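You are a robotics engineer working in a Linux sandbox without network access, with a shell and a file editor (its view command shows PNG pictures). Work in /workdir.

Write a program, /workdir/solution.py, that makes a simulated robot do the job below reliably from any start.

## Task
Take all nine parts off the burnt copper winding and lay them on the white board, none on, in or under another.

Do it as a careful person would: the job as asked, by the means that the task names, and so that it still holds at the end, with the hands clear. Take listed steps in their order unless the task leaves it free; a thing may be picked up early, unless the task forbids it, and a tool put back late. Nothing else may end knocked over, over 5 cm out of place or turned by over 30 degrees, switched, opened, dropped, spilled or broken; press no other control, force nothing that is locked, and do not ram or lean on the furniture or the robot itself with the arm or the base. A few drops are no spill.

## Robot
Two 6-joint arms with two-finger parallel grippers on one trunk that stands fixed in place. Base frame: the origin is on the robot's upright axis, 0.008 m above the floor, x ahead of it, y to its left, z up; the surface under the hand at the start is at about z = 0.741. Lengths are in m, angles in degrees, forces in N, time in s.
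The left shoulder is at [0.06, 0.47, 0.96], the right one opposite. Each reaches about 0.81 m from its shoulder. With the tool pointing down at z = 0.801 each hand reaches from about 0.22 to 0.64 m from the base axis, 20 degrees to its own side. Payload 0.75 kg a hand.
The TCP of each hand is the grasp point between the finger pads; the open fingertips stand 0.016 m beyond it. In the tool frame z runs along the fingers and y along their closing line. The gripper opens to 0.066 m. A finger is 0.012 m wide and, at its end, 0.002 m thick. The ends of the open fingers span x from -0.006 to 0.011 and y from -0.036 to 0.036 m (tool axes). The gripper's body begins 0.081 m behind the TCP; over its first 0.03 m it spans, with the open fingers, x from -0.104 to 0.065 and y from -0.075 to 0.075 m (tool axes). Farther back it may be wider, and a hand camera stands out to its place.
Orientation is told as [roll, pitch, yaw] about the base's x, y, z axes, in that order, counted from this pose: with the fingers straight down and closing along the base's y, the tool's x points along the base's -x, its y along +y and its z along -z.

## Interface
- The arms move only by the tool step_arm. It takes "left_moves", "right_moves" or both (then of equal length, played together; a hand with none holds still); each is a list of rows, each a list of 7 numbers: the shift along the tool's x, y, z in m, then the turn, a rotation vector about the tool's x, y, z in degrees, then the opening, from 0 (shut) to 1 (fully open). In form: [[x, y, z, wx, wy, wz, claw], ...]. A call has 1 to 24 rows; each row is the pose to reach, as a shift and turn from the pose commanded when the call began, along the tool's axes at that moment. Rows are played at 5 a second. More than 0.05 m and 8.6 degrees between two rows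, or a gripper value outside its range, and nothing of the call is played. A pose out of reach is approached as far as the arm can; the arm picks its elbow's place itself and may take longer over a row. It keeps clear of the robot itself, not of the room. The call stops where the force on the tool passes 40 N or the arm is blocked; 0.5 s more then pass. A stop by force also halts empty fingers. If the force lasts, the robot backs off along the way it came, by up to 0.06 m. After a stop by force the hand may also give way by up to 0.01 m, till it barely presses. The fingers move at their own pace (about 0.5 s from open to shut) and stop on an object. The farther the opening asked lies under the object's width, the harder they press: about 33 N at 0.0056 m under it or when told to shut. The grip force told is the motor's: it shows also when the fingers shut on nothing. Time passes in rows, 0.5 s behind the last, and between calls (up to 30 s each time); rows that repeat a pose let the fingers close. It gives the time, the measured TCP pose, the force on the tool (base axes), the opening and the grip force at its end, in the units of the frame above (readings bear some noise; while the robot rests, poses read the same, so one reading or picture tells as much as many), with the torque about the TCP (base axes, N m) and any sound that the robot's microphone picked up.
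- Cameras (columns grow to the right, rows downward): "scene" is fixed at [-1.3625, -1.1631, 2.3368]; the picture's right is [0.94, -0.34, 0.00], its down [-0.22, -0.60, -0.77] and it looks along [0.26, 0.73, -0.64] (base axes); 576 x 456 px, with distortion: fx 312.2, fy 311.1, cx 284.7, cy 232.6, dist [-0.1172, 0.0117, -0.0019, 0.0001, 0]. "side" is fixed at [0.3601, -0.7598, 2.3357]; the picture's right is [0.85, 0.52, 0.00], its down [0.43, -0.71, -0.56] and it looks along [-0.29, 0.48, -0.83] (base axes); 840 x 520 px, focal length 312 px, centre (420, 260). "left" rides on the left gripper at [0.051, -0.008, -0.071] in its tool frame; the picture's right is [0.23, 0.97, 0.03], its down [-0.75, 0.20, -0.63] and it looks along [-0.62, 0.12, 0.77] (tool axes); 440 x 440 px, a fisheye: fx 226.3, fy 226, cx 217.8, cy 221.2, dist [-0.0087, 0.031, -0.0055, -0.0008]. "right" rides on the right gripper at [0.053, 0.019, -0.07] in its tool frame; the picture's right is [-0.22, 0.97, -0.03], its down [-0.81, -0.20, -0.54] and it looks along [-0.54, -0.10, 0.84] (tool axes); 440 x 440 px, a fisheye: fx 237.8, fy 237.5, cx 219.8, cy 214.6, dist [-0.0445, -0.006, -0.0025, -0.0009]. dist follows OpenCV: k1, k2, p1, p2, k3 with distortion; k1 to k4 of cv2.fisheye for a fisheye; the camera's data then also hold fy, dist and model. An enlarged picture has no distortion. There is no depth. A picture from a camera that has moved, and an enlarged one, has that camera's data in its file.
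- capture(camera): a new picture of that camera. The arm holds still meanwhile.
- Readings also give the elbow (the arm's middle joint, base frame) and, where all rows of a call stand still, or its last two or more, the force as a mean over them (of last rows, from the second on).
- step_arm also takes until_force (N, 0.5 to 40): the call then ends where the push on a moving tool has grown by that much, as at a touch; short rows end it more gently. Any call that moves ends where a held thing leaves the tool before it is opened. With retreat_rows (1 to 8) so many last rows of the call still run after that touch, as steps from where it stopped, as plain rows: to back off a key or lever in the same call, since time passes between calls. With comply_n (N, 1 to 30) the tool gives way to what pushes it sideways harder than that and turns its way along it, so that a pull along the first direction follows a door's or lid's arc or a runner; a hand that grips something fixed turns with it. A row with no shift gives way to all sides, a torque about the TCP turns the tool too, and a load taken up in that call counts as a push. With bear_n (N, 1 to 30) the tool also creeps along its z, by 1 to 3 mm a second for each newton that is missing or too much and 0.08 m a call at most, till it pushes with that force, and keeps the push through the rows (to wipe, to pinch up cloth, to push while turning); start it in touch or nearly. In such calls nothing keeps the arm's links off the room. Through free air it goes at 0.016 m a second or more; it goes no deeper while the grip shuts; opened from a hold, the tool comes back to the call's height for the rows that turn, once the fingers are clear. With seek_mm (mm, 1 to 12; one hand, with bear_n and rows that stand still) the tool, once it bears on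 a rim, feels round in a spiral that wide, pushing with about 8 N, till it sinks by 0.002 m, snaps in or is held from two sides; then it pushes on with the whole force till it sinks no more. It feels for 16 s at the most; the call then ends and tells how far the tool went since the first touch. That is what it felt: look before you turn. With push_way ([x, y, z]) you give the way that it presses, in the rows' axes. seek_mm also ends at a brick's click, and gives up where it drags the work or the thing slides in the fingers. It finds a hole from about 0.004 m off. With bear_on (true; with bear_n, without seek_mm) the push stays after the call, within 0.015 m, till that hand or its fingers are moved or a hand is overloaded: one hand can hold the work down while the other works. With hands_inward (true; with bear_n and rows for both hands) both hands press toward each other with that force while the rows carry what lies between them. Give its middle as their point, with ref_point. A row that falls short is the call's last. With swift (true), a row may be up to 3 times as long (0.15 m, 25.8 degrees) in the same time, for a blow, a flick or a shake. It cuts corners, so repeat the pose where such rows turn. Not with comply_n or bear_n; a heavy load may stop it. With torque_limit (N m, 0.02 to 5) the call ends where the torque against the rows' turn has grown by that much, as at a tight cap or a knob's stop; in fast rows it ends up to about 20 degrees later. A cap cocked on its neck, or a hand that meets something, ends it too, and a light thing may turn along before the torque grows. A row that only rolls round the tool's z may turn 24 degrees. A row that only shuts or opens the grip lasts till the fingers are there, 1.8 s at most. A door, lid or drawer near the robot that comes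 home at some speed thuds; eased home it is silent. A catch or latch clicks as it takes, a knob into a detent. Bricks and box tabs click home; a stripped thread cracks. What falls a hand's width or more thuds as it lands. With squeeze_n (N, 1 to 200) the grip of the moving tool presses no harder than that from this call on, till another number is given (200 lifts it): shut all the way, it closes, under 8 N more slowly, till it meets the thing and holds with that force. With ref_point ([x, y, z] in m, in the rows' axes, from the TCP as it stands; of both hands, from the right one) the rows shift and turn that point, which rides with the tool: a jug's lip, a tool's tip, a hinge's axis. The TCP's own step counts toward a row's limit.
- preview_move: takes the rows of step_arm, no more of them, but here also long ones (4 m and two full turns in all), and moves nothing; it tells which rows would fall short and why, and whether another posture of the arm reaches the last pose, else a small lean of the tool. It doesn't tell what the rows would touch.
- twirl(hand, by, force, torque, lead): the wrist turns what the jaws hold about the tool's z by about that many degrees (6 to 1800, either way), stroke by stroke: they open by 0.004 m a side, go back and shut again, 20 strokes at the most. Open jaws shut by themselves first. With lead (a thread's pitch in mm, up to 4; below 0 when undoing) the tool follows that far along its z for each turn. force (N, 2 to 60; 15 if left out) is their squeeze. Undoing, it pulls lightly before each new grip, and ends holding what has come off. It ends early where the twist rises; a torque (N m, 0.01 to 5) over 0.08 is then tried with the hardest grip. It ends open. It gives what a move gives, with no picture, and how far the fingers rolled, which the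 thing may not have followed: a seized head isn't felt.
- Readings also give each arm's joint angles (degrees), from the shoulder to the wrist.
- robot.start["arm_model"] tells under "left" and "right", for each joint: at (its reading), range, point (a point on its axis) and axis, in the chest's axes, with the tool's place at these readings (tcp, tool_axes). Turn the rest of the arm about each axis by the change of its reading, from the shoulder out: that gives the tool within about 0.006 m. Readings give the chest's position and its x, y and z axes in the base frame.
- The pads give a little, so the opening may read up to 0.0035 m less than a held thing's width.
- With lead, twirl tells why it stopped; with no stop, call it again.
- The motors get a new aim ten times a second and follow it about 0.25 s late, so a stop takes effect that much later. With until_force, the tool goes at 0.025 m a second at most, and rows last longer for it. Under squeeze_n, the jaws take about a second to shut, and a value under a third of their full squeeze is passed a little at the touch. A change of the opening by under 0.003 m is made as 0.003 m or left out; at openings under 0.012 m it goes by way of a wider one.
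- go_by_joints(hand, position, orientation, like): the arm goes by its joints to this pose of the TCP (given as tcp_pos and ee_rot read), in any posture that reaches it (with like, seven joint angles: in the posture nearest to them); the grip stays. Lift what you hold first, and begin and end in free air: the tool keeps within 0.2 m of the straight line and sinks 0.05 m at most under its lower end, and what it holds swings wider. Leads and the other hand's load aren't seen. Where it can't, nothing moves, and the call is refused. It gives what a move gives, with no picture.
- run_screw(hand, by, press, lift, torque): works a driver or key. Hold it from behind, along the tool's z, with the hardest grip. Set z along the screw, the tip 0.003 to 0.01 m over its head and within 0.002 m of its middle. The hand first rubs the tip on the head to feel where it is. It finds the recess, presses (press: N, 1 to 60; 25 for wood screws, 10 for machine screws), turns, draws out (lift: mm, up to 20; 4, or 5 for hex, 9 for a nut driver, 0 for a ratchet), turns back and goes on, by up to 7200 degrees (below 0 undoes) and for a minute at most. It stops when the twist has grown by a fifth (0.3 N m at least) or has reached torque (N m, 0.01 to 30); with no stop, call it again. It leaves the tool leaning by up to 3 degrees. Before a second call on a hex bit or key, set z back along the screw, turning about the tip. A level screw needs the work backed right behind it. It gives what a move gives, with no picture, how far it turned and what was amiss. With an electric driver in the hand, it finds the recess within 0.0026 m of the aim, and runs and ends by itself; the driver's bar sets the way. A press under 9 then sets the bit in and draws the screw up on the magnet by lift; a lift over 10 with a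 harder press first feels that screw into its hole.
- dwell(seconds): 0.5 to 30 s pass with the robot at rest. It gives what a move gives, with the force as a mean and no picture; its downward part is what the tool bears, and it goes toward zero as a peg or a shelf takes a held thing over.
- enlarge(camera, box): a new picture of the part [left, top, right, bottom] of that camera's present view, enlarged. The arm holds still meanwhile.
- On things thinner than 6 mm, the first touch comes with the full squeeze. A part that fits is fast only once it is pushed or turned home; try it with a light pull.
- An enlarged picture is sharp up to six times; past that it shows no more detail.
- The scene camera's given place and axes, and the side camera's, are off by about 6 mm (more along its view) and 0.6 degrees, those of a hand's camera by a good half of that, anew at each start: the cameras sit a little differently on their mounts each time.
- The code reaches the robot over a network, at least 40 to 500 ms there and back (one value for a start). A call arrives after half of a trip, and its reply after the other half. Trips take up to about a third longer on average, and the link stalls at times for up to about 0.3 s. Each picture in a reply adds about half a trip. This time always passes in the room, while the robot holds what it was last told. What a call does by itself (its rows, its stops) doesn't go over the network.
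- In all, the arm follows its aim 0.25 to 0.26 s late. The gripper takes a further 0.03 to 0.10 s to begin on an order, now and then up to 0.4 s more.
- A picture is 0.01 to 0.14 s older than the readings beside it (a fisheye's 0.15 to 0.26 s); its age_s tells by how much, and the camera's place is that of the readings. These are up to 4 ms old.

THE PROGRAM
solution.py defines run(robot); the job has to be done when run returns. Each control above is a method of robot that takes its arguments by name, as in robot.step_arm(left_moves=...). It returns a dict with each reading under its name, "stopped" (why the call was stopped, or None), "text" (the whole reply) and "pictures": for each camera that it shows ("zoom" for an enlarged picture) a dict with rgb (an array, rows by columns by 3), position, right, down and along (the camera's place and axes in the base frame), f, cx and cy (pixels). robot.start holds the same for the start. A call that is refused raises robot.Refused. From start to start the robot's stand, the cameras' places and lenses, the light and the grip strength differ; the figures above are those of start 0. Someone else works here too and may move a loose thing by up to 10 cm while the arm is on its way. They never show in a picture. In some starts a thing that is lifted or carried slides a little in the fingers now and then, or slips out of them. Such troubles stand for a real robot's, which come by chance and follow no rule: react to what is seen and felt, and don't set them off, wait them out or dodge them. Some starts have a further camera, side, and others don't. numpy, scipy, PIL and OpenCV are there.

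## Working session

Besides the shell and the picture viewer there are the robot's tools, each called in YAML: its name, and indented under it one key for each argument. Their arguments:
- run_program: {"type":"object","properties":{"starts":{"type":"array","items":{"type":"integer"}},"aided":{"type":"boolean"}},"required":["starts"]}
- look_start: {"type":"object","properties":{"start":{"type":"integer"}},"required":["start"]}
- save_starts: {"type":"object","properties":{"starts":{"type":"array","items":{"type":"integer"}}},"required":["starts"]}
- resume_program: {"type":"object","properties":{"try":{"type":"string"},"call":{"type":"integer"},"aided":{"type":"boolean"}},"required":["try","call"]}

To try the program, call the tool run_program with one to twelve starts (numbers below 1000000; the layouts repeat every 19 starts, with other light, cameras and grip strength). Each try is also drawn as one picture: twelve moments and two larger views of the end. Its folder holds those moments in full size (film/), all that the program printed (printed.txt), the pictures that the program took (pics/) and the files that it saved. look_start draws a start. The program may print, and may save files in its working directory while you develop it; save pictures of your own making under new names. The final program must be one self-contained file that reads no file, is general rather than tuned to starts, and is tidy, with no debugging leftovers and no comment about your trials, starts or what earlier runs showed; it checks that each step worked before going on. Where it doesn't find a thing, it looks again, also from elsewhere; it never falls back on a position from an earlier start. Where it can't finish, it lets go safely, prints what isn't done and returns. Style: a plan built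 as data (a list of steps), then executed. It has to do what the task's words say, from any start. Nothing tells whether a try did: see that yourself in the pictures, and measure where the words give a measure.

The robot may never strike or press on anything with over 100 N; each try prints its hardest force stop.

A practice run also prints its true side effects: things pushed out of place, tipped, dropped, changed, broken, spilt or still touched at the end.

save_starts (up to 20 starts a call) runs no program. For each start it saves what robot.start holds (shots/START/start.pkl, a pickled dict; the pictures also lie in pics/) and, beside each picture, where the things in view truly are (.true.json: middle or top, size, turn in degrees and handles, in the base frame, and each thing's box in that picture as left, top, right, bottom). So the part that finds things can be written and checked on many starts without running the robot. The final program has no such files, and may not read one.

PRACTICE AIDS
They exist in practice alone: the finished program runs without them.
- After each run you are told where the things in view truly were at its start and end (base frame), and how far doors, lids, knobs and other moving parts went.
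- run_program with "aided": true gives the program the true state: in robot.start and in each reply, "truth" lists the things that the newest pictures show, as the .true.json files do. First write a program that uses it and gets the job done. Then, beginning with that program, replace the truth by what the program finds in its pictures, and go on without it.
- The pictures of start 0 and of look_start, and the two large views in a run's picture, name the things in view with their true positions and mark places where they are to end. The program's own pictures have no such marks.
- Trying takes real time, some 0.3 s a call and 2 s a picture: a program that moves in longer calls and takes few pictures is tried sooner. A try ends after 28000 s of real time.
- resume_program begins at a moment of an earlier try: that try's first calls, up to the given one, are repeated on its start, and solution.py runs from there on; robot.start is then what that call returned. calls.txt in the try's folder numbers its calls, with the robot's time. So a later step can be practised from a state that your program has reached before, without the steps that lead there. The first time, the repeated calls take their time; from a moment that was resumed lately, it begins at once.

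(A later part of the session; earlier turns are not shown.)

```bash
cd /workdir && cat build.sh && wc -l src/* && cat src/a_geometry.py src/b_shapes.py src/c_arm.py
```

```text
#!/bin/bash
cd /workdir
cat src/[a-z]_*.py dev/wrap.py $1 > solution.py
python -c "import ast;ast.parse(open('solution.py').read())" && python -c "import solution" && wc -l solution.py
  106 src/a_geometry.py
  171 src/b_shapes.py
  141 src/c_arm.py
  307 src/d_vision.py
   89 src/e_find.py
   68 src/f_room.py
  139 src/g_coils.py
  182 src/h_plan.py
  276 src/i_steps.py
 1479 total
"""Pull the nine burnt coils out of a motor's stator and lay them apart on the white board.

The hand cameras find the stator and the board, and calibrate the arms against them. Each coil is
gripped by its head, drawn straight out of its slots (the upper layer first) and laid flat on a roomy
part of the board. From there it is moved into a close pack, which keeps room for the next one.

Lengths are in metres, angles in degrees, and poses are 4 x 4 matrices (or stacks of them).
"""
from collections import namedtuple
from itertools import product

import cv2
import numpy as np
from scipy.interpolate import PchipInterpolator
from scipy.spatial import cKDTree
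from scipy.spatial.transform import Rotation

MM = 0.001
X, Y, Z = np.eye(3)
RANDOM = np.random.default_rng(0)


class Trouble(Exception):
    """A step has not worked; the text says what was seen or felt."""


# ---------------------------------------------------------------- geometry

def unit(v):
    return v / (np.linalg.norm(v, axis=-1, keepdims=True) + 1e-12)


def frame(axes=np.eye(3), origin=np.zeros(3)):
    axes, origin = np.asarray(axes), np.asarray(origin)
    pose = np.zeros(np.broadcast_shapes(axes.shape[:-2], origin.shape[:-1]) + (4, 4))
    pose[..., :3, :3], pose[..., :3, 3], pose[..., 3, 3] = axes, origin, 1
    return pose


def shift(x=0.0, y=0.0, z=0.0):
    return frame(origin=np.stack(np.broadcast_arrays(x, y, z), -1))


def rotation(vector):
    matrix = Rotation.from_rotvec(np.reshape(vector, (-1, 3)), degrees=True).as_matrix()
    return frame(matrix.reshape(np.shape(vector)[:-1] + (3, 3)))


def turn(axis, angle):
    return rotation(np.asarray(angle, float)[..., None] * axis)


def nudge(six):
    """The pose that shifts by the first three numbers and turns by the last three."""
    return frame(origin=six[..., :3]) @ rotation(six[..., 3:])


def about(point, motion):
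    return frame(origin=point) @ motion @ frame(origin=-point)


def inverse(pose):
    axes = np.swapaxes(pose[..., :3, :3], -1, -2)
    return frame(axes, -(axes @ pose[..., :3, 3:])[..., 0])


def place(pose):
    return pose[..., :3, 3]


def carry(pose, points):
    return points @ np.swapaxes(pose[..., :3, :3], -1, -2) + pose[..., None, :3, 3]


def between(a, b):
    """Shift and rotation vector from pose a to pose b, in a's axes."""
    step = inverse(a) @ b
    return place(step), Rotation.from_matrix(step[..., :3, :3]).as_rotvec(degrees=True)


def heading(y, x):
    return np.degrees(np.arctan2(y, x))


def polar(radius, angle, z=0.0):
    radius, angle, z = np.broadcast_arrays(radius, np.radians(angle), z)
    return np.stack([radius * np.cos(angle), radius * np.sin(angle), z], -1).reshape(-1, 3)


def grid(*axes):
    return [a.ravel() for a in np.meshgrid(*axes, indexing="ij")]


def outside(*excess):
    """Signed distance from a box, given how far a point lies beyond each pair of its faces."""
    excess = np.stack(np.broadcast_arrays(*excess))
    return np.linalg.norm(np.maximum(excess, 0), axis=0) + np.minimum(excess.max(0), 0)


def lean(tool):
    """How far the fingers point away from straight down."""
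    return np.degrees(np.arccos(np.clip(-tool[..., 2, 2], -1, 1)))


DOWN = turn(Y, 180)


# ---------------------------------------------------------------- shapes

FULL_OPENING = 0.066
FINGERTIP = np.array([0.003, 0.0, 0.016])
HALF_TIP = 0.006
# Sections through one finger in the tool frame: z, x from, x to, y from, y to.
FINGER = MM * np.array([(16, -3, 9, 0, 2.5), (-22, -15, 17, 3, 19), (-32, -19, 21, 4, 40),
                        (-81, -25, 22, 4, 42)])
DECK_FRONT, DECK_BELOW_CHEST = 0.20, 0.14

# The stator's proportions, about the middle of its top face; its size is measured at run time.
BORE, SLOT_END, SLOT_HALF, CORE, FINS = 0.0593, 0.0768, 0.0055, 0.0998, 0.123
HEIGHT, PLATE_HALF, PLATE_TOP, CLAMP, CLAMP_TOP = 0.122, 0.1357, -0.1122, 0.103, -0.072
LEG_PLANE, LEG_DEPTH = 0.0655, 0.068
BOARD_SIZE, BOARD_THICKNESS = (0.42, 0.38), 0.009

# Half of a coil's centre line, from a leg's end to the crown: outward, sideways, upward.
UPPER_LINE = [(0, 27.3, -64), (0, 27.3, 0), (0.2, 27.5, 13.3), (0.4, 26.7, 31.6), (2.5, 20.4, 45.8),
              (4.9, 9.6, 52.4), (6, 0, 53.3)]
LOWER_LINE = [(0, 27.3, -64), (0.5, 27.5, 0), (4.4, 28.9, 9.5), (11, 29.7, 16.7), (20.3, 25, 22.6),
              (25.1, 11.7, 25.7), (25.8, 0, 26)]
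WIRE_RADIUS = 0.0058
# The upper coils bridge the lower ones, so they come first. Angles count from the winding's gap.
SEATS = [("upper", a) for a in (270, 210, 150, 90)] + [("lower", a) for a in (240, 300, 180, 120, 60)]


def centre_line(half, count=61):
    knots = MM * np.array(half + [(u, -v, w) for u, v, w in half[-2::-1]])
    along = np.r_[0, np.cumsum(np.linalg.norm(np.diff(knots, axis=0), axis=1))]
    return PchipInterpolator(along, knots)(np.linspace(0, along[-1], count))


def finger_points(width, heights=(16, 11, 6, 0, -7, -14, -22, -32, -45, -60, -81)):
    """Points on the skin of both fingers at this opening, in the tool frame."""
    points = []
    for z in MM * np.array(heights):
        x0, x1, y0, y1 = (np.interp(-z, -FINGER[:, 0], column) for column in FINGER.T[1:])
        points += product((x0, (x0 + x1) / 2, x1), (y0, y1), (z,))
    points = np.array(points) + Y * width / 2
    return np.vstack([points, points * (1, -1, 1)])


def hand_balls(width, camera):
    """Balls (x, y, z, radius) that cover the fingers, rail, camera brackets and wrist, with a margin
    that grows from the fingertips back."""
    fingers = finger_points(width)
    rail = [(x, y, -0.096, 0.02) for x in (-0.018, 0.012) for y in np.linspace(-0.05, 0.05, 5)]
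    bracket = [(x, y, z, 0.02) for x in (-0.055, -0.09) for y in (-0.012, 0.012) for z in (-0.103, -0.13)]
    stalk = [(*camera, 0.015), (*(camera + (0.02, 0, -0.11)) / 2, 0.012)]
    wrist = [(0, 0, z, 0.036) for z in (-0.125, -0.15, -0.175, -0.2)]
    balls = np.vstack([np.c_[fingers, np.zeros(len(fingers))], rail, bracket, stalk, wrist])
    balls[:, 3] += np.minimum(2 * MM + 0.08 * (FINGERTIP[2] - balls[:, 2]), 0.012)
    return balls


Edges = namedtuple("Edges", "point along bright colour groove")


def edges(*groups):
    """Joins groups of edge points: where, along what, toward the brighter side, weights of red,
    green and blue, and whether it is a dark groove rather than a step."""
    columns = [[np.broadcast_to(value, group[0].shape) for value in group] for group in groups]
    point, along, bright, colour, groove = (np.vstack(column) for column in zip(*columns))
    return Edges(point, along, bright, colour, groove[:, 0])


def square_edges(half, z, count, outward, colour):
    for angle in (0, 90, 180, 270):
        normal, along = polar(1, angle), polar(1, angle + 90)
        steps = np.linspace(-0.88, 0.88, count)[:, None]
        yield half * (normal + steps * along) + z * Z, along, outward * normal, colour, False


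def stator_edges():
    ring = np.arange(0, 360, 3.0)
    groups = [(polar(CORE, ring), polar(1, ring + 90), polar(1, ring), (0, 0.5, 0.5), False)]
    empty, grey = np.array([-52.5, -22.5, -7.5, 7.5, 22.5, 52.5]), (0.4, 0.4, 0.2)
    angle = sum(grid(empty, (-2, 0, 2)))
    groups.append((polar(SLOT_END, angle), polar(1, angle + 90), polar(1, angle), grey, False))
    angle, radius, side = grid(empty, (0.069, 0.073), (-90, 90))
    flank = polar(radius, angle) + polar(SLOT_HALF, angle + side)
    groups.append((flank, polar(1, angle), polar(1, angle + side), grey, False))
    angle, z = grid(np.arange(7.5, 360, 15), -np.arange(0.008, 0.07, 0.012))
    groups.append((polar(BORE, angle, z), Z, polar(1, angle + 90), (0.6, 0.2, 0.2), True))
    return edges(*groups, *square_edges(PLATE_HALF, PLATE_TOP, 18, 1, (1, 0.3, -0.8)))


def finger_edges(width):
    outline = [((8.8, 3, 14), (16.1, 18.4, -22), X, 16), ((5, 0, 15.9), (-2, 0.4, 15.5), Z, 4),
               ((-2.1, 0.4, 13), (-20.8, 5.4, -40), -X, 16)]
    groups = []
    for side, (a, b, bright, count) in product((1, -1), outline):
        a, b = (MM * np.array([a, b]) + Y * width / 2) * (1, side, 1)
        groups.append((np.linspace(a, b, count), unit(b - a), bright, (0.3, 0.4, 0.3), False))
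    return edges(*groups)


STATOR_EDGES = stator_edges()
BOARD_EDGES = edges(*square_edges(0.5, 0, 30, -1, (0, 0, 1.5)))


class Coil:
    """One hairpin coil. Its frame has x out of the stator, y along its head and z up its legs."""

    def __init__(self, bench, layer, angle):
        self.bench, self.layer, self.angle = bench, layer, angle
        self.line = centre_line(UPPER_LINE if layer == "upper" else LOWER_LINE)
        self.tangents = unit(np.gradient(self.line, axis=0))
        self.crown = len(self.line) // 2
        self.state = "seated"  # then: held, flat (on the board), astray (elsewhere) or lost
        self.last_pose = None
        self.drawn = False  # whether its legs have been out of the slots
        self.views, self.failed_grips = [], []  # pictures since it was lost; grips that did not hold

    def __str__(self):
        return f"the {self.layer} coil from {self.angle} degrees"

    def bridges(self, other):
        return self.layer == "upper" and abs(self.angle - other.angle) == 30

    def lose(self, *views):
        self.last_pose, self.state, self.views = self.pose, "lost", list(views)

    @property
    def wire(self):
        return self.line * self.bench.scale

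    @property
    def radius(self):
        return WIRE_RADIUS * self.bench.scale

    @property
    def seat(self):
        return self.bench.stator @ turn(Z, self.angle) @ shift(x=LEG_PLANE * self.bench.scale)

    @property
    def pose(self):
        return self.seat if self.state == "seated" else self.last_pose

    @property
    def points(self):
        return carry(self.pose, self.wire)

    @property
    def rests(self):
        """Its two ways to lie on the plane z = 0, centred on the origin and lengthwise along x."""
        poses = []
        for side in (1, -1):
            tipped = turn(Y, side * np.arange(65.0, 96.0))
            heights = carry(tipped, self.wire)[..., 2]
            pose = tipped[np.argmin(heights.mean(1) - heights.min(1))]
            points = carry(pose, self.wire)
            low, high = points.min(0), points.max(0)
            poses.append(shift(-(low[0] + high[0]) / 2, 0, self.radius - low[2]) @ pose)
        return np.array(poses)

    def outline(self, pose):
        """The corners of the rectangle that it covers when it lies at this pose."""
        foot, crown = self.wire[0] * (1, 0, 1) - self.radius * Z, self.wire[self.crown] + self.radius * Z
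        half = (self.wire[:, 1].max() + self.radius) * Y
        return carry(pose, np.array([foot - half, foot + half, crown + half, crown - half]))


def gap(a, b):
    """How far apart rectangles lie, seen from above; below zero they overlap."""
    a, b = np.broadcast_arrays(a[..., :2], b[..., :2])
    axes = unit(np.concatenate([np.diff(r[..., :3, :], axis=-2) for r in (a, b)], -2))
    a, b = (r @ np.swapaxes(axes, -1, -2) for r in (a, b))
    return np.maximum(a.min(-2) - b.max(-2), b.min(-2) - a.max(-2)).max(-1)


# ---------------------------------------------------------------- arms

JOINT_LAG = np.array([0.2, 1.05, 0.45, 0.2, 0.25, 0.27])  # by which friction holds each joint back
JOINT_SAG = np.array([0.0, -0.6, 0.0, 0.0, 0.0, 0.0])
ROWS_PER_CALL, ROW_SHIFT, ROW_TURN = 24, 0.048, 8.4


def camera_pose(picture):
    axes = np.array([picture["right"], picture["down"], picture["along"]]).T
    return frame(Rotation.from_matrix(axes).as_matrix(), picture["position"])


class Arm:
    """Kinematics and motion of one arm. Its six joints here are: heading, upper arm from upright,
    elbow from straight, forearm roll, wrist bend and tool roll."""

    def __init__(self, robot, side):
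        self.robot, self.side, self.reading = robot, side, robot.start
        model = robot.start["arm_model"][side]
        chain = np.array([model["point"][1], model["point"][3], model["point"][5], model["tcp"]])
        self.shoulder = chain[0] + robot.start["chest position"]
        self.lengths = np.linalg.norm(np.diff(chain, axis=0), axis=1)
        upper, fore = unit(np.diff(chain, axis=0))[:2]
        crook = model["at"][3] - np.degrees(np.arccos(upper @ fore))
        ranges = np.delete(model["range"], 2, axis=0) + crook * np.array([[0, 1, -1, 0, 0, 0]]).T
        self.low = np.maximum(ranges[:, 0] + 4, (-100, -40, 17, -120, 14, -168))
        self.high = np.minimum(ranges[:, 1] - 4, (100, 90, 150, 120, 125, 168))
        self.mount = inverse(self.read_pose) @ camera_pose(robot.start["pictures"][side])
        self.opening, self.hold = self.width, None
        self.forget_command()

    @property
    def read_pose(self):
        axes = Rotation.from_euler("xyz", self.reading[f"{self.side}_ee_rot"], degrees=True).as_matrix()
        return frame(axes, self.reading[f"{self.side}_tcp_pos"]) @ DOWN

    @property
    def read_joints(self):
        return self.joints(self.read_pose)

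    @property
    def width(self):
        return self.reading[f"{self.side}_gripper_width"]

    def links(self, joints):
        """The poses of the elbow and of the tool."""
        q = np.moveaxis(joints, -1, 0)
        upper, fore, hand = (shift(z=length) for length in self.lengths)
        elbow = frame(origin=self.shoulder) @ turn(Z, q[0]) @ turn(Y, q[1]) @ upper @ turn(Y, q[2])
        return elbow, elbow @ fore @ turn(Z, q[3]) @ turn(Y, q[4]) @ turn(Z, q[5]) @ hand

    def tool(self, joints):
        return self.links(joints)[1]

    def joints(self, tool):
        """The joints for a pose of the tool; out of reach the elbow comes out straight."""
        upper, fore, hand = self.lengths
        x, y, z = np.moveaxis(place(tool) - hand * tool[..., :3, 2] - self.shoulder, -1, 0)
        bend = np.arccos(np.clip((x * x + y * y + z * z - upper ** 2 - fore ** 2) / (2 * upper * fore), -1, 1))
        rise = heading(np.hypot(x, y), z) - heading(fore * np.sin(bend), upper + fore * np.cos(bend))
        wrist = turn(Y, -rise - np.degrees(bend)) @ turn(Z, -heading(y, x)) @ tool
        return np.stack([heading(y, x), rise, np.degrees(bend), heading(wrist[..., 1, 2], wrist[..., 0, 2]),
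                         180 - lean(wrist), heading(wrist[..., 2, 1], -wrist[..., 2, 0])], -1)

    def strain(self, joints):
        """A cost that grows toward the joints' limits and is infinite beyond them."""
        margin = np.minimum(joints - self.low, self.high - joints)
        near = np.maximum(1 - margin / (10, 10, 35, 60, 20, 25), 0)
        return np.where((margin < 0).any(-1), np.inf, (near ** 2) @ (1, 1, 3, 2, 2, 1))

    def balls(self, joints, width):
        """Centres and radii of balls that cover the hand and the forearm."""
        elbow, tool = self.links(joints)
        hand = hand_balls(width, place(self.mount))
        forearm = np.linspace(0, self.lengths[1], 9)[:-1, None] * Z
        centres = np.concatenate([carry(tool, hand[:, :3]), carry(elbow, forearm)], -2)
        return centres, np.r_[hand[:, 3], np.full(len(forearm), 0.05)]

    def forget_command(self):
        """Takes the measured pose for the commanded one, as the robot does after a stop."""
        self.command, self.aim = self.read_pose, self.read_joints
        self.way, self.bias = np.zeros(6), JOINT_SAG.copy()

    def send(self, poses):
        """Plays the poses as rows, splitting any step that is too long for one."""
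        steps = []
        for start, end in zip([self.command, *poses], poses):
            move, spin = between(start, end)
            count = int(max(np.linalg.norm(move) / ROW_SHIFT, np.linalg.norm(spin) / ROW_TURN)) + 1
            steps += [start @ nudge(np.r_[move, spin] * (i + 1) / count) for i in range(count)]
        claw = min(self.opening / FULL_OPENING, 1.0)
        for first in range(0, len(steps), ROWS_PER_CALL):
            part = steps[first:first + ROWS_PER_CALL]
            rows = [np.hstack([*between(self.command, pose), claw]).tolist() for pose in part]
            try:
                self.reading = self.robot.step_arm(**{f"{self.side}_moves": rows})
            except self.robot.Refused as refusal:
                raise Trouble(f"a move was refused ({refusal})") from refusal
            self.command = part[-1]
            if self.reading["stopped"]:
                self.forget_command()
                raise Trouble(self.reading["stopped"])

    def follow(self, path):
        """Moves through these joint readings, leading each joint by its friction."""
        commands = []
        for joints in path:
            self.way = np.clip(self.way + (joints - self.aim) / 0.15, -1, 1)
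            self.aim = joints
            commands.append(joints + self.bias + JOINT_LAG * self.way)
        self.send(list(self.tool(np.array(commands))))

    def travel(self, corners, pace=1.0):
        """Moves along straight lines in joint space, easing in and out."""
        corners = [self.aim, *corners]
        dense = np.vstack([np.linspace(a, b, 20) for a, b in zip(corners, corners[1:])])
        move, spin = between(self.tool(dense[:-1]), self.tool(dense[1:]))
        rows = np.max([np.linalg.norm(move, axis=1) / 0.04, np.linalg.norm(spin, axis=1) / 7.5,
                       np.abs(np.diff(dense, axis=0)).max(1) / 12], axis=0) / pace
        done = np.r_[0, np.cumsum(rows)]
        speeds = np.r_[0.3, 0.7, np.ones(max(int(done[-1] - 1), 0)), 0.7, 0.3]
        marks = np.cumsum(speeds) * done[-1] / speeds.sum()
        self.follow(np.stack([np.interp(marks, done, joint) for joint in dense.T], 1))

    def settle(self, tolerance=1.5 * MM, tries=3):
        """Corrects the command until the tool reads where it was sent."""
        for _ in range(tries):
            move, spin = between(self.read_pose, self.tool(self.aim))
            if np.linalg.norm(move) < tolerance and np.linalg.norm(spin) < 1.2:
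                return
            error = np.clip(self.aim - self.read_joints, -3, 3)
            way = np.where(np.abs(error) > 0.15, np.sign(error), self.way)
            self.bias += error - 0.1 * JOINT_LAG * (way - self.way)
            self.way = way
            self.follow([self.aim])

    def set_opening(self, width):
        self.opening = width
        self.send([self.command] * 2)
```

```bash
cd /workdir && cat src/d_vision.py src/e_find.py
```

```text
# ---------------------------------------------------------------- pictures

def sample(image, pixels, method=cv2.INTER_LINEAR):
    """The image's values at any array of pixel positions; zero beyond its border."""
    flat = np.clip(pixels, -99, 9999).astype(np.float32).reshape(-1, 2)
    block = np.resize(flat, (len(flat) // 512 + 1, 512, 2))
    values = cv2.remap(image, block, None, method).reshape((-1,) + image.shape[2:])
    return values[:len(flat)].reshape(pixels.shape[:-1] + image.shape[2:])


class View:
    """One picture of a hand camera, with the edges of known things that were matched in it."""

    def __init__(self, arm, picture):
        self.arm, self.width = arm, arm.width
        self.joints = arm.joints(camera_pose(picture) @ inverse(arm.mount))
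        self.focal = np.array([picture["f"], picture.get("fy", picture["f"])])
        self.centre = np.array([picture["cx"], picture["cy"]])
        self.fisheye = picture.get("model") == "fisheye"
        self.distortion = np.r_[1, picture.get("dist", np.zeros(4))[:4 if self.fisheye else 2]][::-1]
        self.rgb = cv2.GaussianBlur(np.asarray(picture["rgb"], np.float32), (0, 0), 0.7)
        self.edges = {"fingers": finger_edges(self.width), "stator": STATOR_EDGES, "board": BOARD_EDGES}
        self.matches, self.aligned, self.copper = {}, False, None
        self.play = np.zeros(6)  # what the arm's calibration leaves unexplained in this picture
        self.lit = np.zeros(self.rgb.shape[:2], np.uint8)
        size = self.lit.shape[1]
        cv2.circle(self.lit, (size // 2, self.lit.shape[0] // 2), int(size * (0.525 if self.fisheye else 2)), 1, -1)
        self.mask_hand(arm.mount, 14)

    def pixels(self, points):
        """Where points, given in the camera's axes, show in the picture."""
        off_axis = np.hypot(points[..., 0], points[..., 1]) + 1e-12
        angle = np.minimum(np.arctan2(off_axis, points[..., 2]), 1.4)
        radius = angle if self.fisheye else np.tan(angle)
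        radius = radius * np.polyval(self.distortion, radius ** 2)
        return points[..., :2] * (radius / off_axis)[..., None] * self.focal + self.centre

    def fill(self, mask, points, value, border=0):
        """Paints the convex outline of points, given in the camera's axes, into a mask."""
        hull = cv2.convexHull(np.rint(self.pixels(points)).astype(np.int32))
        cv2.fillConvexPoly(mask, hull, value)
        cv2.polylines(mask, [hull], True, value, 2 * border + 1)

    def mask_hand(self, mount, border):
        self.free = self.lit.copy()
        rail = np.stack(grid((-0.1, -0.02), np.linspace(-0.07, 0.07, 5), -0.066), 1)
        for part in (*np.split(finger_points(self.width), 2), *(rail[[i, i + 1, i + 5, i + 6]] for i in range(4))):
            self.fill(self.free, carry(inverse(mount), part), 0, border)

    def hues(self):
        """Log ratios of red to green and of green to blue, with the grey fingers as neutral."""
        x, side, y, z = grid(0.012, (1, -1), np.linspace(0.018, 0.024, 6), np.linspace(-0.035, -0.02, 6))
        skin = np.stack([x, side * (y + self.width / 2), z], 1)
        pixels = self.pixels(carry(inverse(self.arm.mount), skin))
        grey = np.median(sample(self.rgb, pixels[sample(self.lit, pixels) > 0]), axis=0) + 1
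        level = np.log(self.rgb * (grey.mean() / grey) + 4)
        return level[..., 0] - level[..., 1], level[..., 1] - level[..., 2]

    def profiles(self, part, chosen, pose, reach):
        """Pixels and normals of the chosen edge points, and how much the picture looks like such an
        edge at each half pixel along the normal, up to `reach` pixels either way."""
        point, along, bright, colour, groove = (column[chosen] for column in self.edges[part])
        at, ahead, aside = (self.pixels(carry(pose, point + 1e-4 * step)) for step in (0, along, bright))
        tangent = unit(ahead - at)
        normal = tangent[:, ::-1] * (1, -1)
        normal *= np.sign(((aside - at) * normal).sum(1))[:, None]
        line = at[:, None] + np.arange(-reach - 3, reach + 3.1, 0.5)[:, None] * normal[:, None]
        values = sum(sample(self.rgb, line + step * tangent[:, None]) for step in (-1.2, 0, 1.2)) / 3 + 10
        if part == "board":  # only a step down from white counts
            values = 1 + np.minimum(values / np.median(values.max(1), axis=0), 1.1) ** 3
        valid = sample(self.lit if part == "fingers" else self.free, line, cv2.INTER_NEAREST)

        def offset(array, steps):
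            return array[:, 6 + steps:array.shape[1] - 6 + steps]

        def contrast(a, b):
            return ((offset(values, a) - offset(values, b)) * weights).sum(-1)

        weights = colour[:, None] / offset(cv2.blur(values, (21, 1)), 0)
        response = np.where(groove[:, None], np.minimum(contrast(6, 0), contrast(-6, 0)), contrast(2, -2))
        return at, normal, response * offset(valid, 6) * offset(valid, -6)


# ---------------------------------------------------------------- the bench and its calibration

TABLE, STATOR_X, STATOR_Y, STATOR_YAW, SCALE, BOARD_X, BOARD_Y, BOARD_YAW, BOARD_LENGTH, BOARD_WIDTH = range(10)
ARM_ERRORS = {"left": slice(10, 22), "right": slice(22, 34)}  # six joint offsets, then the camera's mount
SPREAD = np.array([0.02, 0.02, 0.02, 6, 0.06, 0.02, 0.02, 5, 0.008, 0.008]
                  + 2 * [0.8, 1.0, 1.0, 2.5, 2.2, 4.0, 0.0035, 0.0035, 0.004, 0.5, 0.5, 0.5])
PLAY_SPREAD = np.array([0.0018, 0.0018, 0.0018, 0.5, 0.5, 0.8])
Match = namedtuple("Match", "chosen pixel normal")


class Bench:
    """What is known of the work: one estimate of the stator, the board and both arms' errors, fitted
    to the edges in the pictures, and where each coil is."""

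    def __init__(self, robot):
        self.robot = robot
        self.arms = [Arm(robot, side) for side in ARM_ERRORS]
        self.deck_top = robot.start["chest position"][2] - DECK_BELOW_CHEST
        self.coils = [Coil(self, *seat) for seat in SEATS]
        self.forget()

    def forget(self):
        self.prior = np.zeros(len(SPREAD))
        self.prior[[TABLE, SCALE, BOARD_LENGTH, BOARD_WIDTH]] = 0.741, 1, *BOARD_SIZE
        self.state, self.covariance = self.prior.copy(), np.diag(SPREAD ** 2)
        self.views, self.found = [], []

    def guess(self, indices, values):
        self.prior[indices] = self.state[indices] = values

    @property
    def scale(self):
        return self.state[SCALE]

    @property
    def stator(self):
        return self.part_pose("stator", self.state)

    @property
    def board(self):
        return self.part_pose("board", self.state)

    @property
    def board_half(self):
        return self.state[[BOARD_LENGTH, BOARD_WIDTH]] / 2

    @staticmethod
    def part_pose(part, state):
        s = state.T
        if part == "stator":
            return shift(s[STATOR_X], s[STATOR_Y], s[TABLE] + HEIGHT * s[SCALE]) @ turn(Z, s[STATOR_YAW])
        return shift(s[BOARD_X], s[BOARD_Y], s[TABLE] + BOARD_THICKNESS) @ turn(Z, s[BOARD_YAW])

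    def offsets(self, arm):
        return self.state[ARM_ERRORS[arm.side]][:6]

    def joints(self, arm, tool):
        """The joint readings at which the tool truly has this pose."""
        return arm.joints(tool) - self.offsets(arm)

    def tool(self, arm):
        return arm.tool(arm.read_joints + self.offsets(arm))

    def mount(self, arm, state):
        return arm.mount @ nudge(state[..., ARM_ERRORS[arm.side]][..., 6:])

    def camera(self, view, state=None):
        """The camera's true pose; a state given here has the view's play appended."""
        state = np.r_[self.state, view.play] if state is None else state
        tool = view.arm.tool(view.joints + state[..., ARM_ERRORS[view.arm.side]][..., :6])
        return tool @ nudge(state[..., -6:]) @ self.mount(view.arm, state)

    def project(self, view, points):
        return view.pixels(carry(inverse(self.camera(view)), points))

    def in_camera(self, view, part):
        """The map from a part's edge model to the camera, and its slope by state and play."""
        steps = 1e-3 * np.r_[SPREAD, PLAY_SPREAD]
        states = np.r_[self.state, view.play] + np.vstack([0 * steps, np.diag(steps)])
        if part == "fingers":
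            poses = inverse(self.mount(view.arm, states))
        else:
            poses = inverse(self.camera(view, states)) @ self.part_pose(part, states)
            sizes = [SCALE] * 3 if part == "stator" else [BOARD_LENGTH, BOARD_WIDTH, BOARD_WIDTH]
            poses[:, :3, :3] *= states[:, None, sizes]
        return poses[0], (poses[1:] - poses[0]) / steps[:, None, None]

    def residuals(self, view, part, match):
        """How far the matched pixels lie off the model's edges, and the slope of that."""
        pose, slopes = self.in_camera(view, part)
        model = view.edges[part].point[match.chosen]
        points = carry(pose, model)
        pixels = view.pixels(points)
        gradient = np.stack([((view.pixels(points + 1e-6 * axis) - pixels) * match.normal).sum(1) / 1e-6
                             for axis in (X, Y, Z)], 1)
        return ((match.pixel - pixels) * match.normal).sum(1), (carry(slopes, model) * gradient).sum(-1).T

    def in_sight(self, view, points):
        """Which points are in the picture, hidden neither by the hand, the stator nor the robot's deck."""
        eye = place(self.camera(view))
        seen = sample(view.free, self.project(view, points), cv2.INTER_NEAREST) > 0
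        ray = eye - points
        climb = np.maximum(ray[..., 2], 1e-6)
        seen &= points[..., 0] + ray[..., 0] * np.clip((self.deck_top - points[..., 2]) / climb, 0, 1) > DECK_FRONT + 0.008
        if "stator" in self.found:
            local = points - place(self.stator)
            flat, way = local[..., :2], ray[..., :2]
            to_top = np.clip(-local[..., 2] / climb, 0, 1)
            nearest = np.clip(-(flat * way).sum(-1) / ((way ** 2).sum(-1) + 1e-9), 0, to_top)
            start, top, passing = (np.linalg.norm(flat + way * np.expand_dims(t, -1), axis=-1) / self.scale
                                   for t in (0, to_top, nearest))
            seen &= (local[..., 2] > -MM) | np.where(start < CORE, top < BORE - MM, passing > FINS)
        return seen

    def visible_edges(self, view, part):
        model, camera = view.edges[part], self.camera(view)
        if part == "fingers":
            return np.arange(len(model.point))
        points = carry(camera @ self.in_camera(view, part)[0], model.point)
        seen = self.in_sight(view, points) & (points[:, 0] > DECK_FRONT + 0.015)
        ray = unit(place(camera) - points)
        if "stator" in self.found:
            inward = unit((place(self.stator) - points)[:, :2])
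            seen &= ~model.groove | ((inward * unit(ray[:, :2])).sum(1) > 0.5)
            copper = self.copper()[::2] - points[:, None]
            along = np.maximum((copper * ray[:, None]).sum(-1), 0)
            seen &= (np.linalg.norm(copper - along[..., None] * ray[:, None], axis=-1) > 0.009).all(1)
        return np.flatnonzero(seen)

    def copper(self, without=None):
        """Points along the coils that are known, leaving out the legs in the slots."""
        parts = [coil.points[(coil.line[:, 2] > 0) | (coil.state != "seated")] for coil in self.coils
                 if coil is not without and coil.state in ("seated", "flat", "astray")]
        return np.vstack([np.zeros((1, 3)), *parts])

    def search(self, views, parts, reach=40):
        """Moves the estimate, within its uncertainty, to where most edges agree with the pictures."""
        count, responses, slopes = len(SPREAD), [], []
        root = np.diag(np.r_[SPREAD, PLAY_SPREAD])
        root[:count, :count] = np.linalg.cholesky(self.covariance)
        for view, part in product(views, parts):
            chosen = self.visible_edges(view, part)
            if len(chosen):
                at, normal, response = view.profiles(part, chosen, self.in_camera(view, part)[0], reach)
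                responses.append(np.tanh(3 * np.maximum(response - 0.05, 0)))
                slopes.append(self.residuals(view, part, Match(chosen, at, normal))[1] @ root)
        if not responses:
            return
        response = np.vstack(responses).astype(np.float32)
        left, gains, right = np.linalg.svd(np.vstack(slopes), full_matrices=False)
        typical = gains / np.sqrt(len(response))
        used = typical > 0.2
        effect, rows = (left * gains)[:, used].T, np.arange(len(response))
        trials = 1.2 * RANDOM.normal(size=(int(min(1000 * (1 + typical[0]), 12000)), used.sum()))
        for blur, step in ((17, 3), (13, 2), (9, 1.5), (7, 1), (5, 0.7), (5, 0.5), (3, 0.3), (3, 0.3)):
            wide = cv2.blur(cv2.dilate(response, np.ones((1, blur))), (blur, 1))
            wide -= wide.mean(1, keepdims=True)
            wide[:, [0, -1]] = 0
            columns = np.clip(np.rint(2 * (trials @ effect + reach)).astype(int), 0, wide.shape[1] - 1)
            best = trials[np.argsort(0.5 * (trials ** 2).sum(1) - wide[rows, columns].sum(1))[:100]]
            noise = RANDOM.normal(size=(1500, used.sum())) * np.minimum(0.4, step / typical[used])
            trials = np.vstack([best, np.repeat(best, 15, 0) + noise])
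        change = root @ right[used].T @ best[0]
        self.state += change[:count]
        for view in views:
            view.play += change[count:]

    def match(self, view, part, reach):
        """Pairs the part's edge points with the strongest edge near each; gives how many it sought."""
        view.matches.pop(part, None)
        chosen = self.visible_edges(view, part)
        if len(chosen):
            at, normal, response = view.profiles(part, chosen, self.in_camera(view, part)[0], reach)
            peak = np.clip(response.argmax(1), 1, response.shape[1] - 2)
            before, top, after = (response[np.arange(len(chosen)), peak + step] for step in (-1, 0, 1))
            good = (top > 0.1) & (top >= before) & (top >= after)
            offset = (peak + 0.5 * (before - after) / np.minimum(before - 2 * top + after, -1e-6)) / 2 - reach
            view.matches[part] = Match(chosen[good], (at + offset[:, None] * normal)[good], normal[good])
        return len(chosen)

    def adjust(self, softness=0.7):
        """One robust least-squares step over all matched edges."""
        count, eliminated = len(SPREAD), []
        normal, pull = np.diag(SPREAD ** -2), (self.prior - self.state) / SPREAD ** 2
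        for view in self.views:
            h = np.diag(np.r_[np.zeros(count), PLAY_SPREAD ** -2])
            g = np.r_[np.zeros(count), -view.play / PLAY_SPREAD ** 2]
            for part, match in view.matches.items():
                error, slope = self.residuals(view, part, match)
                weighted = slope.T * 0.7 / (1 + (error / softness) ** 2)
                h, g = h + weighted @ slope, g + weighted @ error
            own = np.linalg.solve(h[count:, count:], np.c_[h[count:, :count], g[count:]])
            normal += h[:count, :count] - h[:count, count:] @ own[:, :-1]
            pull += g[:count] - h[:count, count:] @ own[:, -1]
            eliminated.append(own)
        covariance = np.linalg.inv(normal)
        self.covariance = (covariance + covariance.T) / 2
        change = self.covariance @ pull
        self.state += change
        for view, own in zip(self.views, eliminated):
            view.play += own[:, -1] - own[:, :-1] @ change

    def align(self, views, parts):
        """Fits the estimate to these parts in these pictures, and tells whether they agree with it.
        If they do not, the estimate stays as it was."""
        self.views += [view for view in views if view not in self.views]
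        before = self.state.copy(), self.covariance, [view.play.copy() for view in self.views]
        self.search(views, parts)
        for reach, softness in ((5, 3.0), (4, 1.5), (3, 0.7)):
            sought = sum(self.match(view, part, reach) for view, part in product(views, parts))
            self.adjust(softness)
            self.adjust(softness)
        agreeing = sum((np.abs(self.residuals(view, part, view.matches[part])[0]) < 1.2).sum()
                       for view, part in product(views, parts) if part in view.matches)
        if agreeing >= max(15, 0.55 * sought):
            return True
        self.state, self.covariance, plays = before
        for view, play in zip(self.views, plays):
            view.play = play
        for view, part in product(views, parts):
            view.matches.pop(part, None)
        return False


# ---------------------------------------------------------------- finding the stator and the board

def from_above(bench, view, z, cell):
    """The plane at height z in front of the robot: its points, their pixels, and which are in sight."""
    x, y = np.meshgrid(np.arange(0.0, 0.95, cell), np.arange(-0.8, 0.8, cell), indexing="ij")
    points = np.stack([x, y, np.full_like(x, z)], -1)
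    seen = cv2.erode(bench.in_sight(view, points).astype(np.uint8), np.ones((5, 5)))
    return points, bench.project(view, points), seen


def brightening(image, seen, gain):
    """The image's slope along x and y, with strong edges all counting alike."""
    slope = np.stack(np.gradient(np.log(cv2.GaussianBlur(image, (0, 0), 1.0) + 10)), -1)
    strength = np.tanh(gain * np.linalg.norm(slope, axis=-1)) * seen
    return (unit(slope) * strength[..., None]).astype(np.float32)


def mean_along(field, points, weights, cell):
    """For each cell, the mean of the field times the weights at these offsets from the cell."""
    cells = np.rint(points[:, :2] / cell).astype(int)
    half = np.abs(cells).max()
    kernel = np.zeros((2 * half + 1, 2 * half + 1), np.float32)
    np.add.at(kernel, tuple((cells + half).T), weights / len(cells))
    return cv2.filter2D(field, -1, kernel, borderType=cv2.BORDER_CONSTANT)


def edge_score(slope, points, bright, cell):
    return sum(mean_along(slope[..., i], points, bright[:, i], cell) for i in (0, 1))


def spot_stator(bench, view, cell=0.003):
    """The best candidate for a bright rim round copper: its score, and x, y, yaw and scale."""
    points, pixels, seen = from_above(bench, view, bench.state[TABLE] + 0.95 * HEIGHT, cell)
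    slope = brightening(sample(view.rgb, pixels)[..., 1:].mean(-1), seen, 10)
    red, yellow = view.hues()
    copper = (np.clip(sample(red - 0.35 * yellow, pixels) / 0.25 - 0.8, 0, 1) * seen).astype(np.float32)
    ring, candidates = polar(1, np.arange(0, 360, 3.0)), []
    for scale in np.arange(0.72, 1.2, 0.02):
        score = edge_score(slope, CORE * scale * ring, ring, cell)
        score *= np.minimum(mean_along(copper, 0.8 * CORE * scale * ring, 4.0, cell), 1)
        candidates.append((score.max(), scale, *points.reshape(-1, 3)[score.argmax()]))
    score, scale, *centre = max(candidates)
    heads = np.vstack([carry(turn(Z, coil.angle), coil.line[coil.line[:, 2] > 0.01] + LEG_PLANE * X)
                       for coil in bench.coils])
    yaws = np.arange(-180, 180, 2.0)
    pixels = bench.project(view, carry(shift(*centre) @ turn(Z, yaws), scale * heads))
    weight = sample(view.free, pixels, cv2.INTER_NEAREST) + 1e-6
    redness = (sample(cv2.GaussianBlur(np.clip(red, 0, 0.7), (0, 0), 1.5), pixels) * weight).sum(1) / weight.sum(1)
    return score, (centre[0], centre[1], yaws[redness.argmax()], scale)


def spot_board(bench, view, cell=0.006):
    """The best candidate for a white rectangle of the board's size: its score, and x, y and yaw."""
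    points, pixels, seen = from_above(bench, view, bench.state[TABLE] + BOARD_THICKNESS, cell)
    white = sample(view.rgb, pixels).min(-1)
    slope = cv2.GaussianBlur(brightening(white, seen, 8), (0, 0), 1.5)
    white = (np.clip(white / np.percentile(white, 97), 0, 1) ** 2 * seen).astype(np.float32)
    size = np.r_[2 * bench.board_half, 0]
    inside = np.stack(grid(np.linspace(-0.45, 0.45, 12), np.linspace(-0.45, 0.45, 12), 0), 1)
    candidates = []
    for yaw in np.arange(-45, 46, 3.0):
        outline, bright, area = (carry(turn(Z, yaw), p)
                                 for p in (BOARD_EDGES.point * size, BOARD_EDGES.bright, inside * size))
        score = edge_score(slope, outline, bright, cell) * mean_along(white, area, 1.0, cell)
        candidates.append((score.max(), *points.reshape(-1, 3)[score.argmax(), :2], yaw))
    score, *values = max(candidates)
    return score, values


def recognise(bench, views):
    """Finds the fingers, the stator and the board in these pictures; tells whether it did."""
    bench.forget()
    for view in views:
        view.matches, view.play = {}, np.zeros(6)
    for arm in bench.arms:
        bench.align([view for view in views if view.arm is arm], ["fingers"])
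    for part, spot, indices in (("stator", spot_stator, [STATOR_X, STATOR_Y, STATOR_YAW, SCALE]),
                                ("board", spot_board, [BOARD_X, BOARD_Y, BOARD_YAW])):
        candidates = sorted(((*spot(bench, view), view) for view in views), key=lambda c: -c[0])
        bench.found.append(part)
        for _, values, view in candidates:
            bench.guess(indices, values)
            if len(bench.visible_edges(view, part)) > 50 and bench.align([view], [part]):
                break
        else:
            return False
    return sum(bench.align([view], bench.found) for view in views) >= max(3, len(views) / 2)
```

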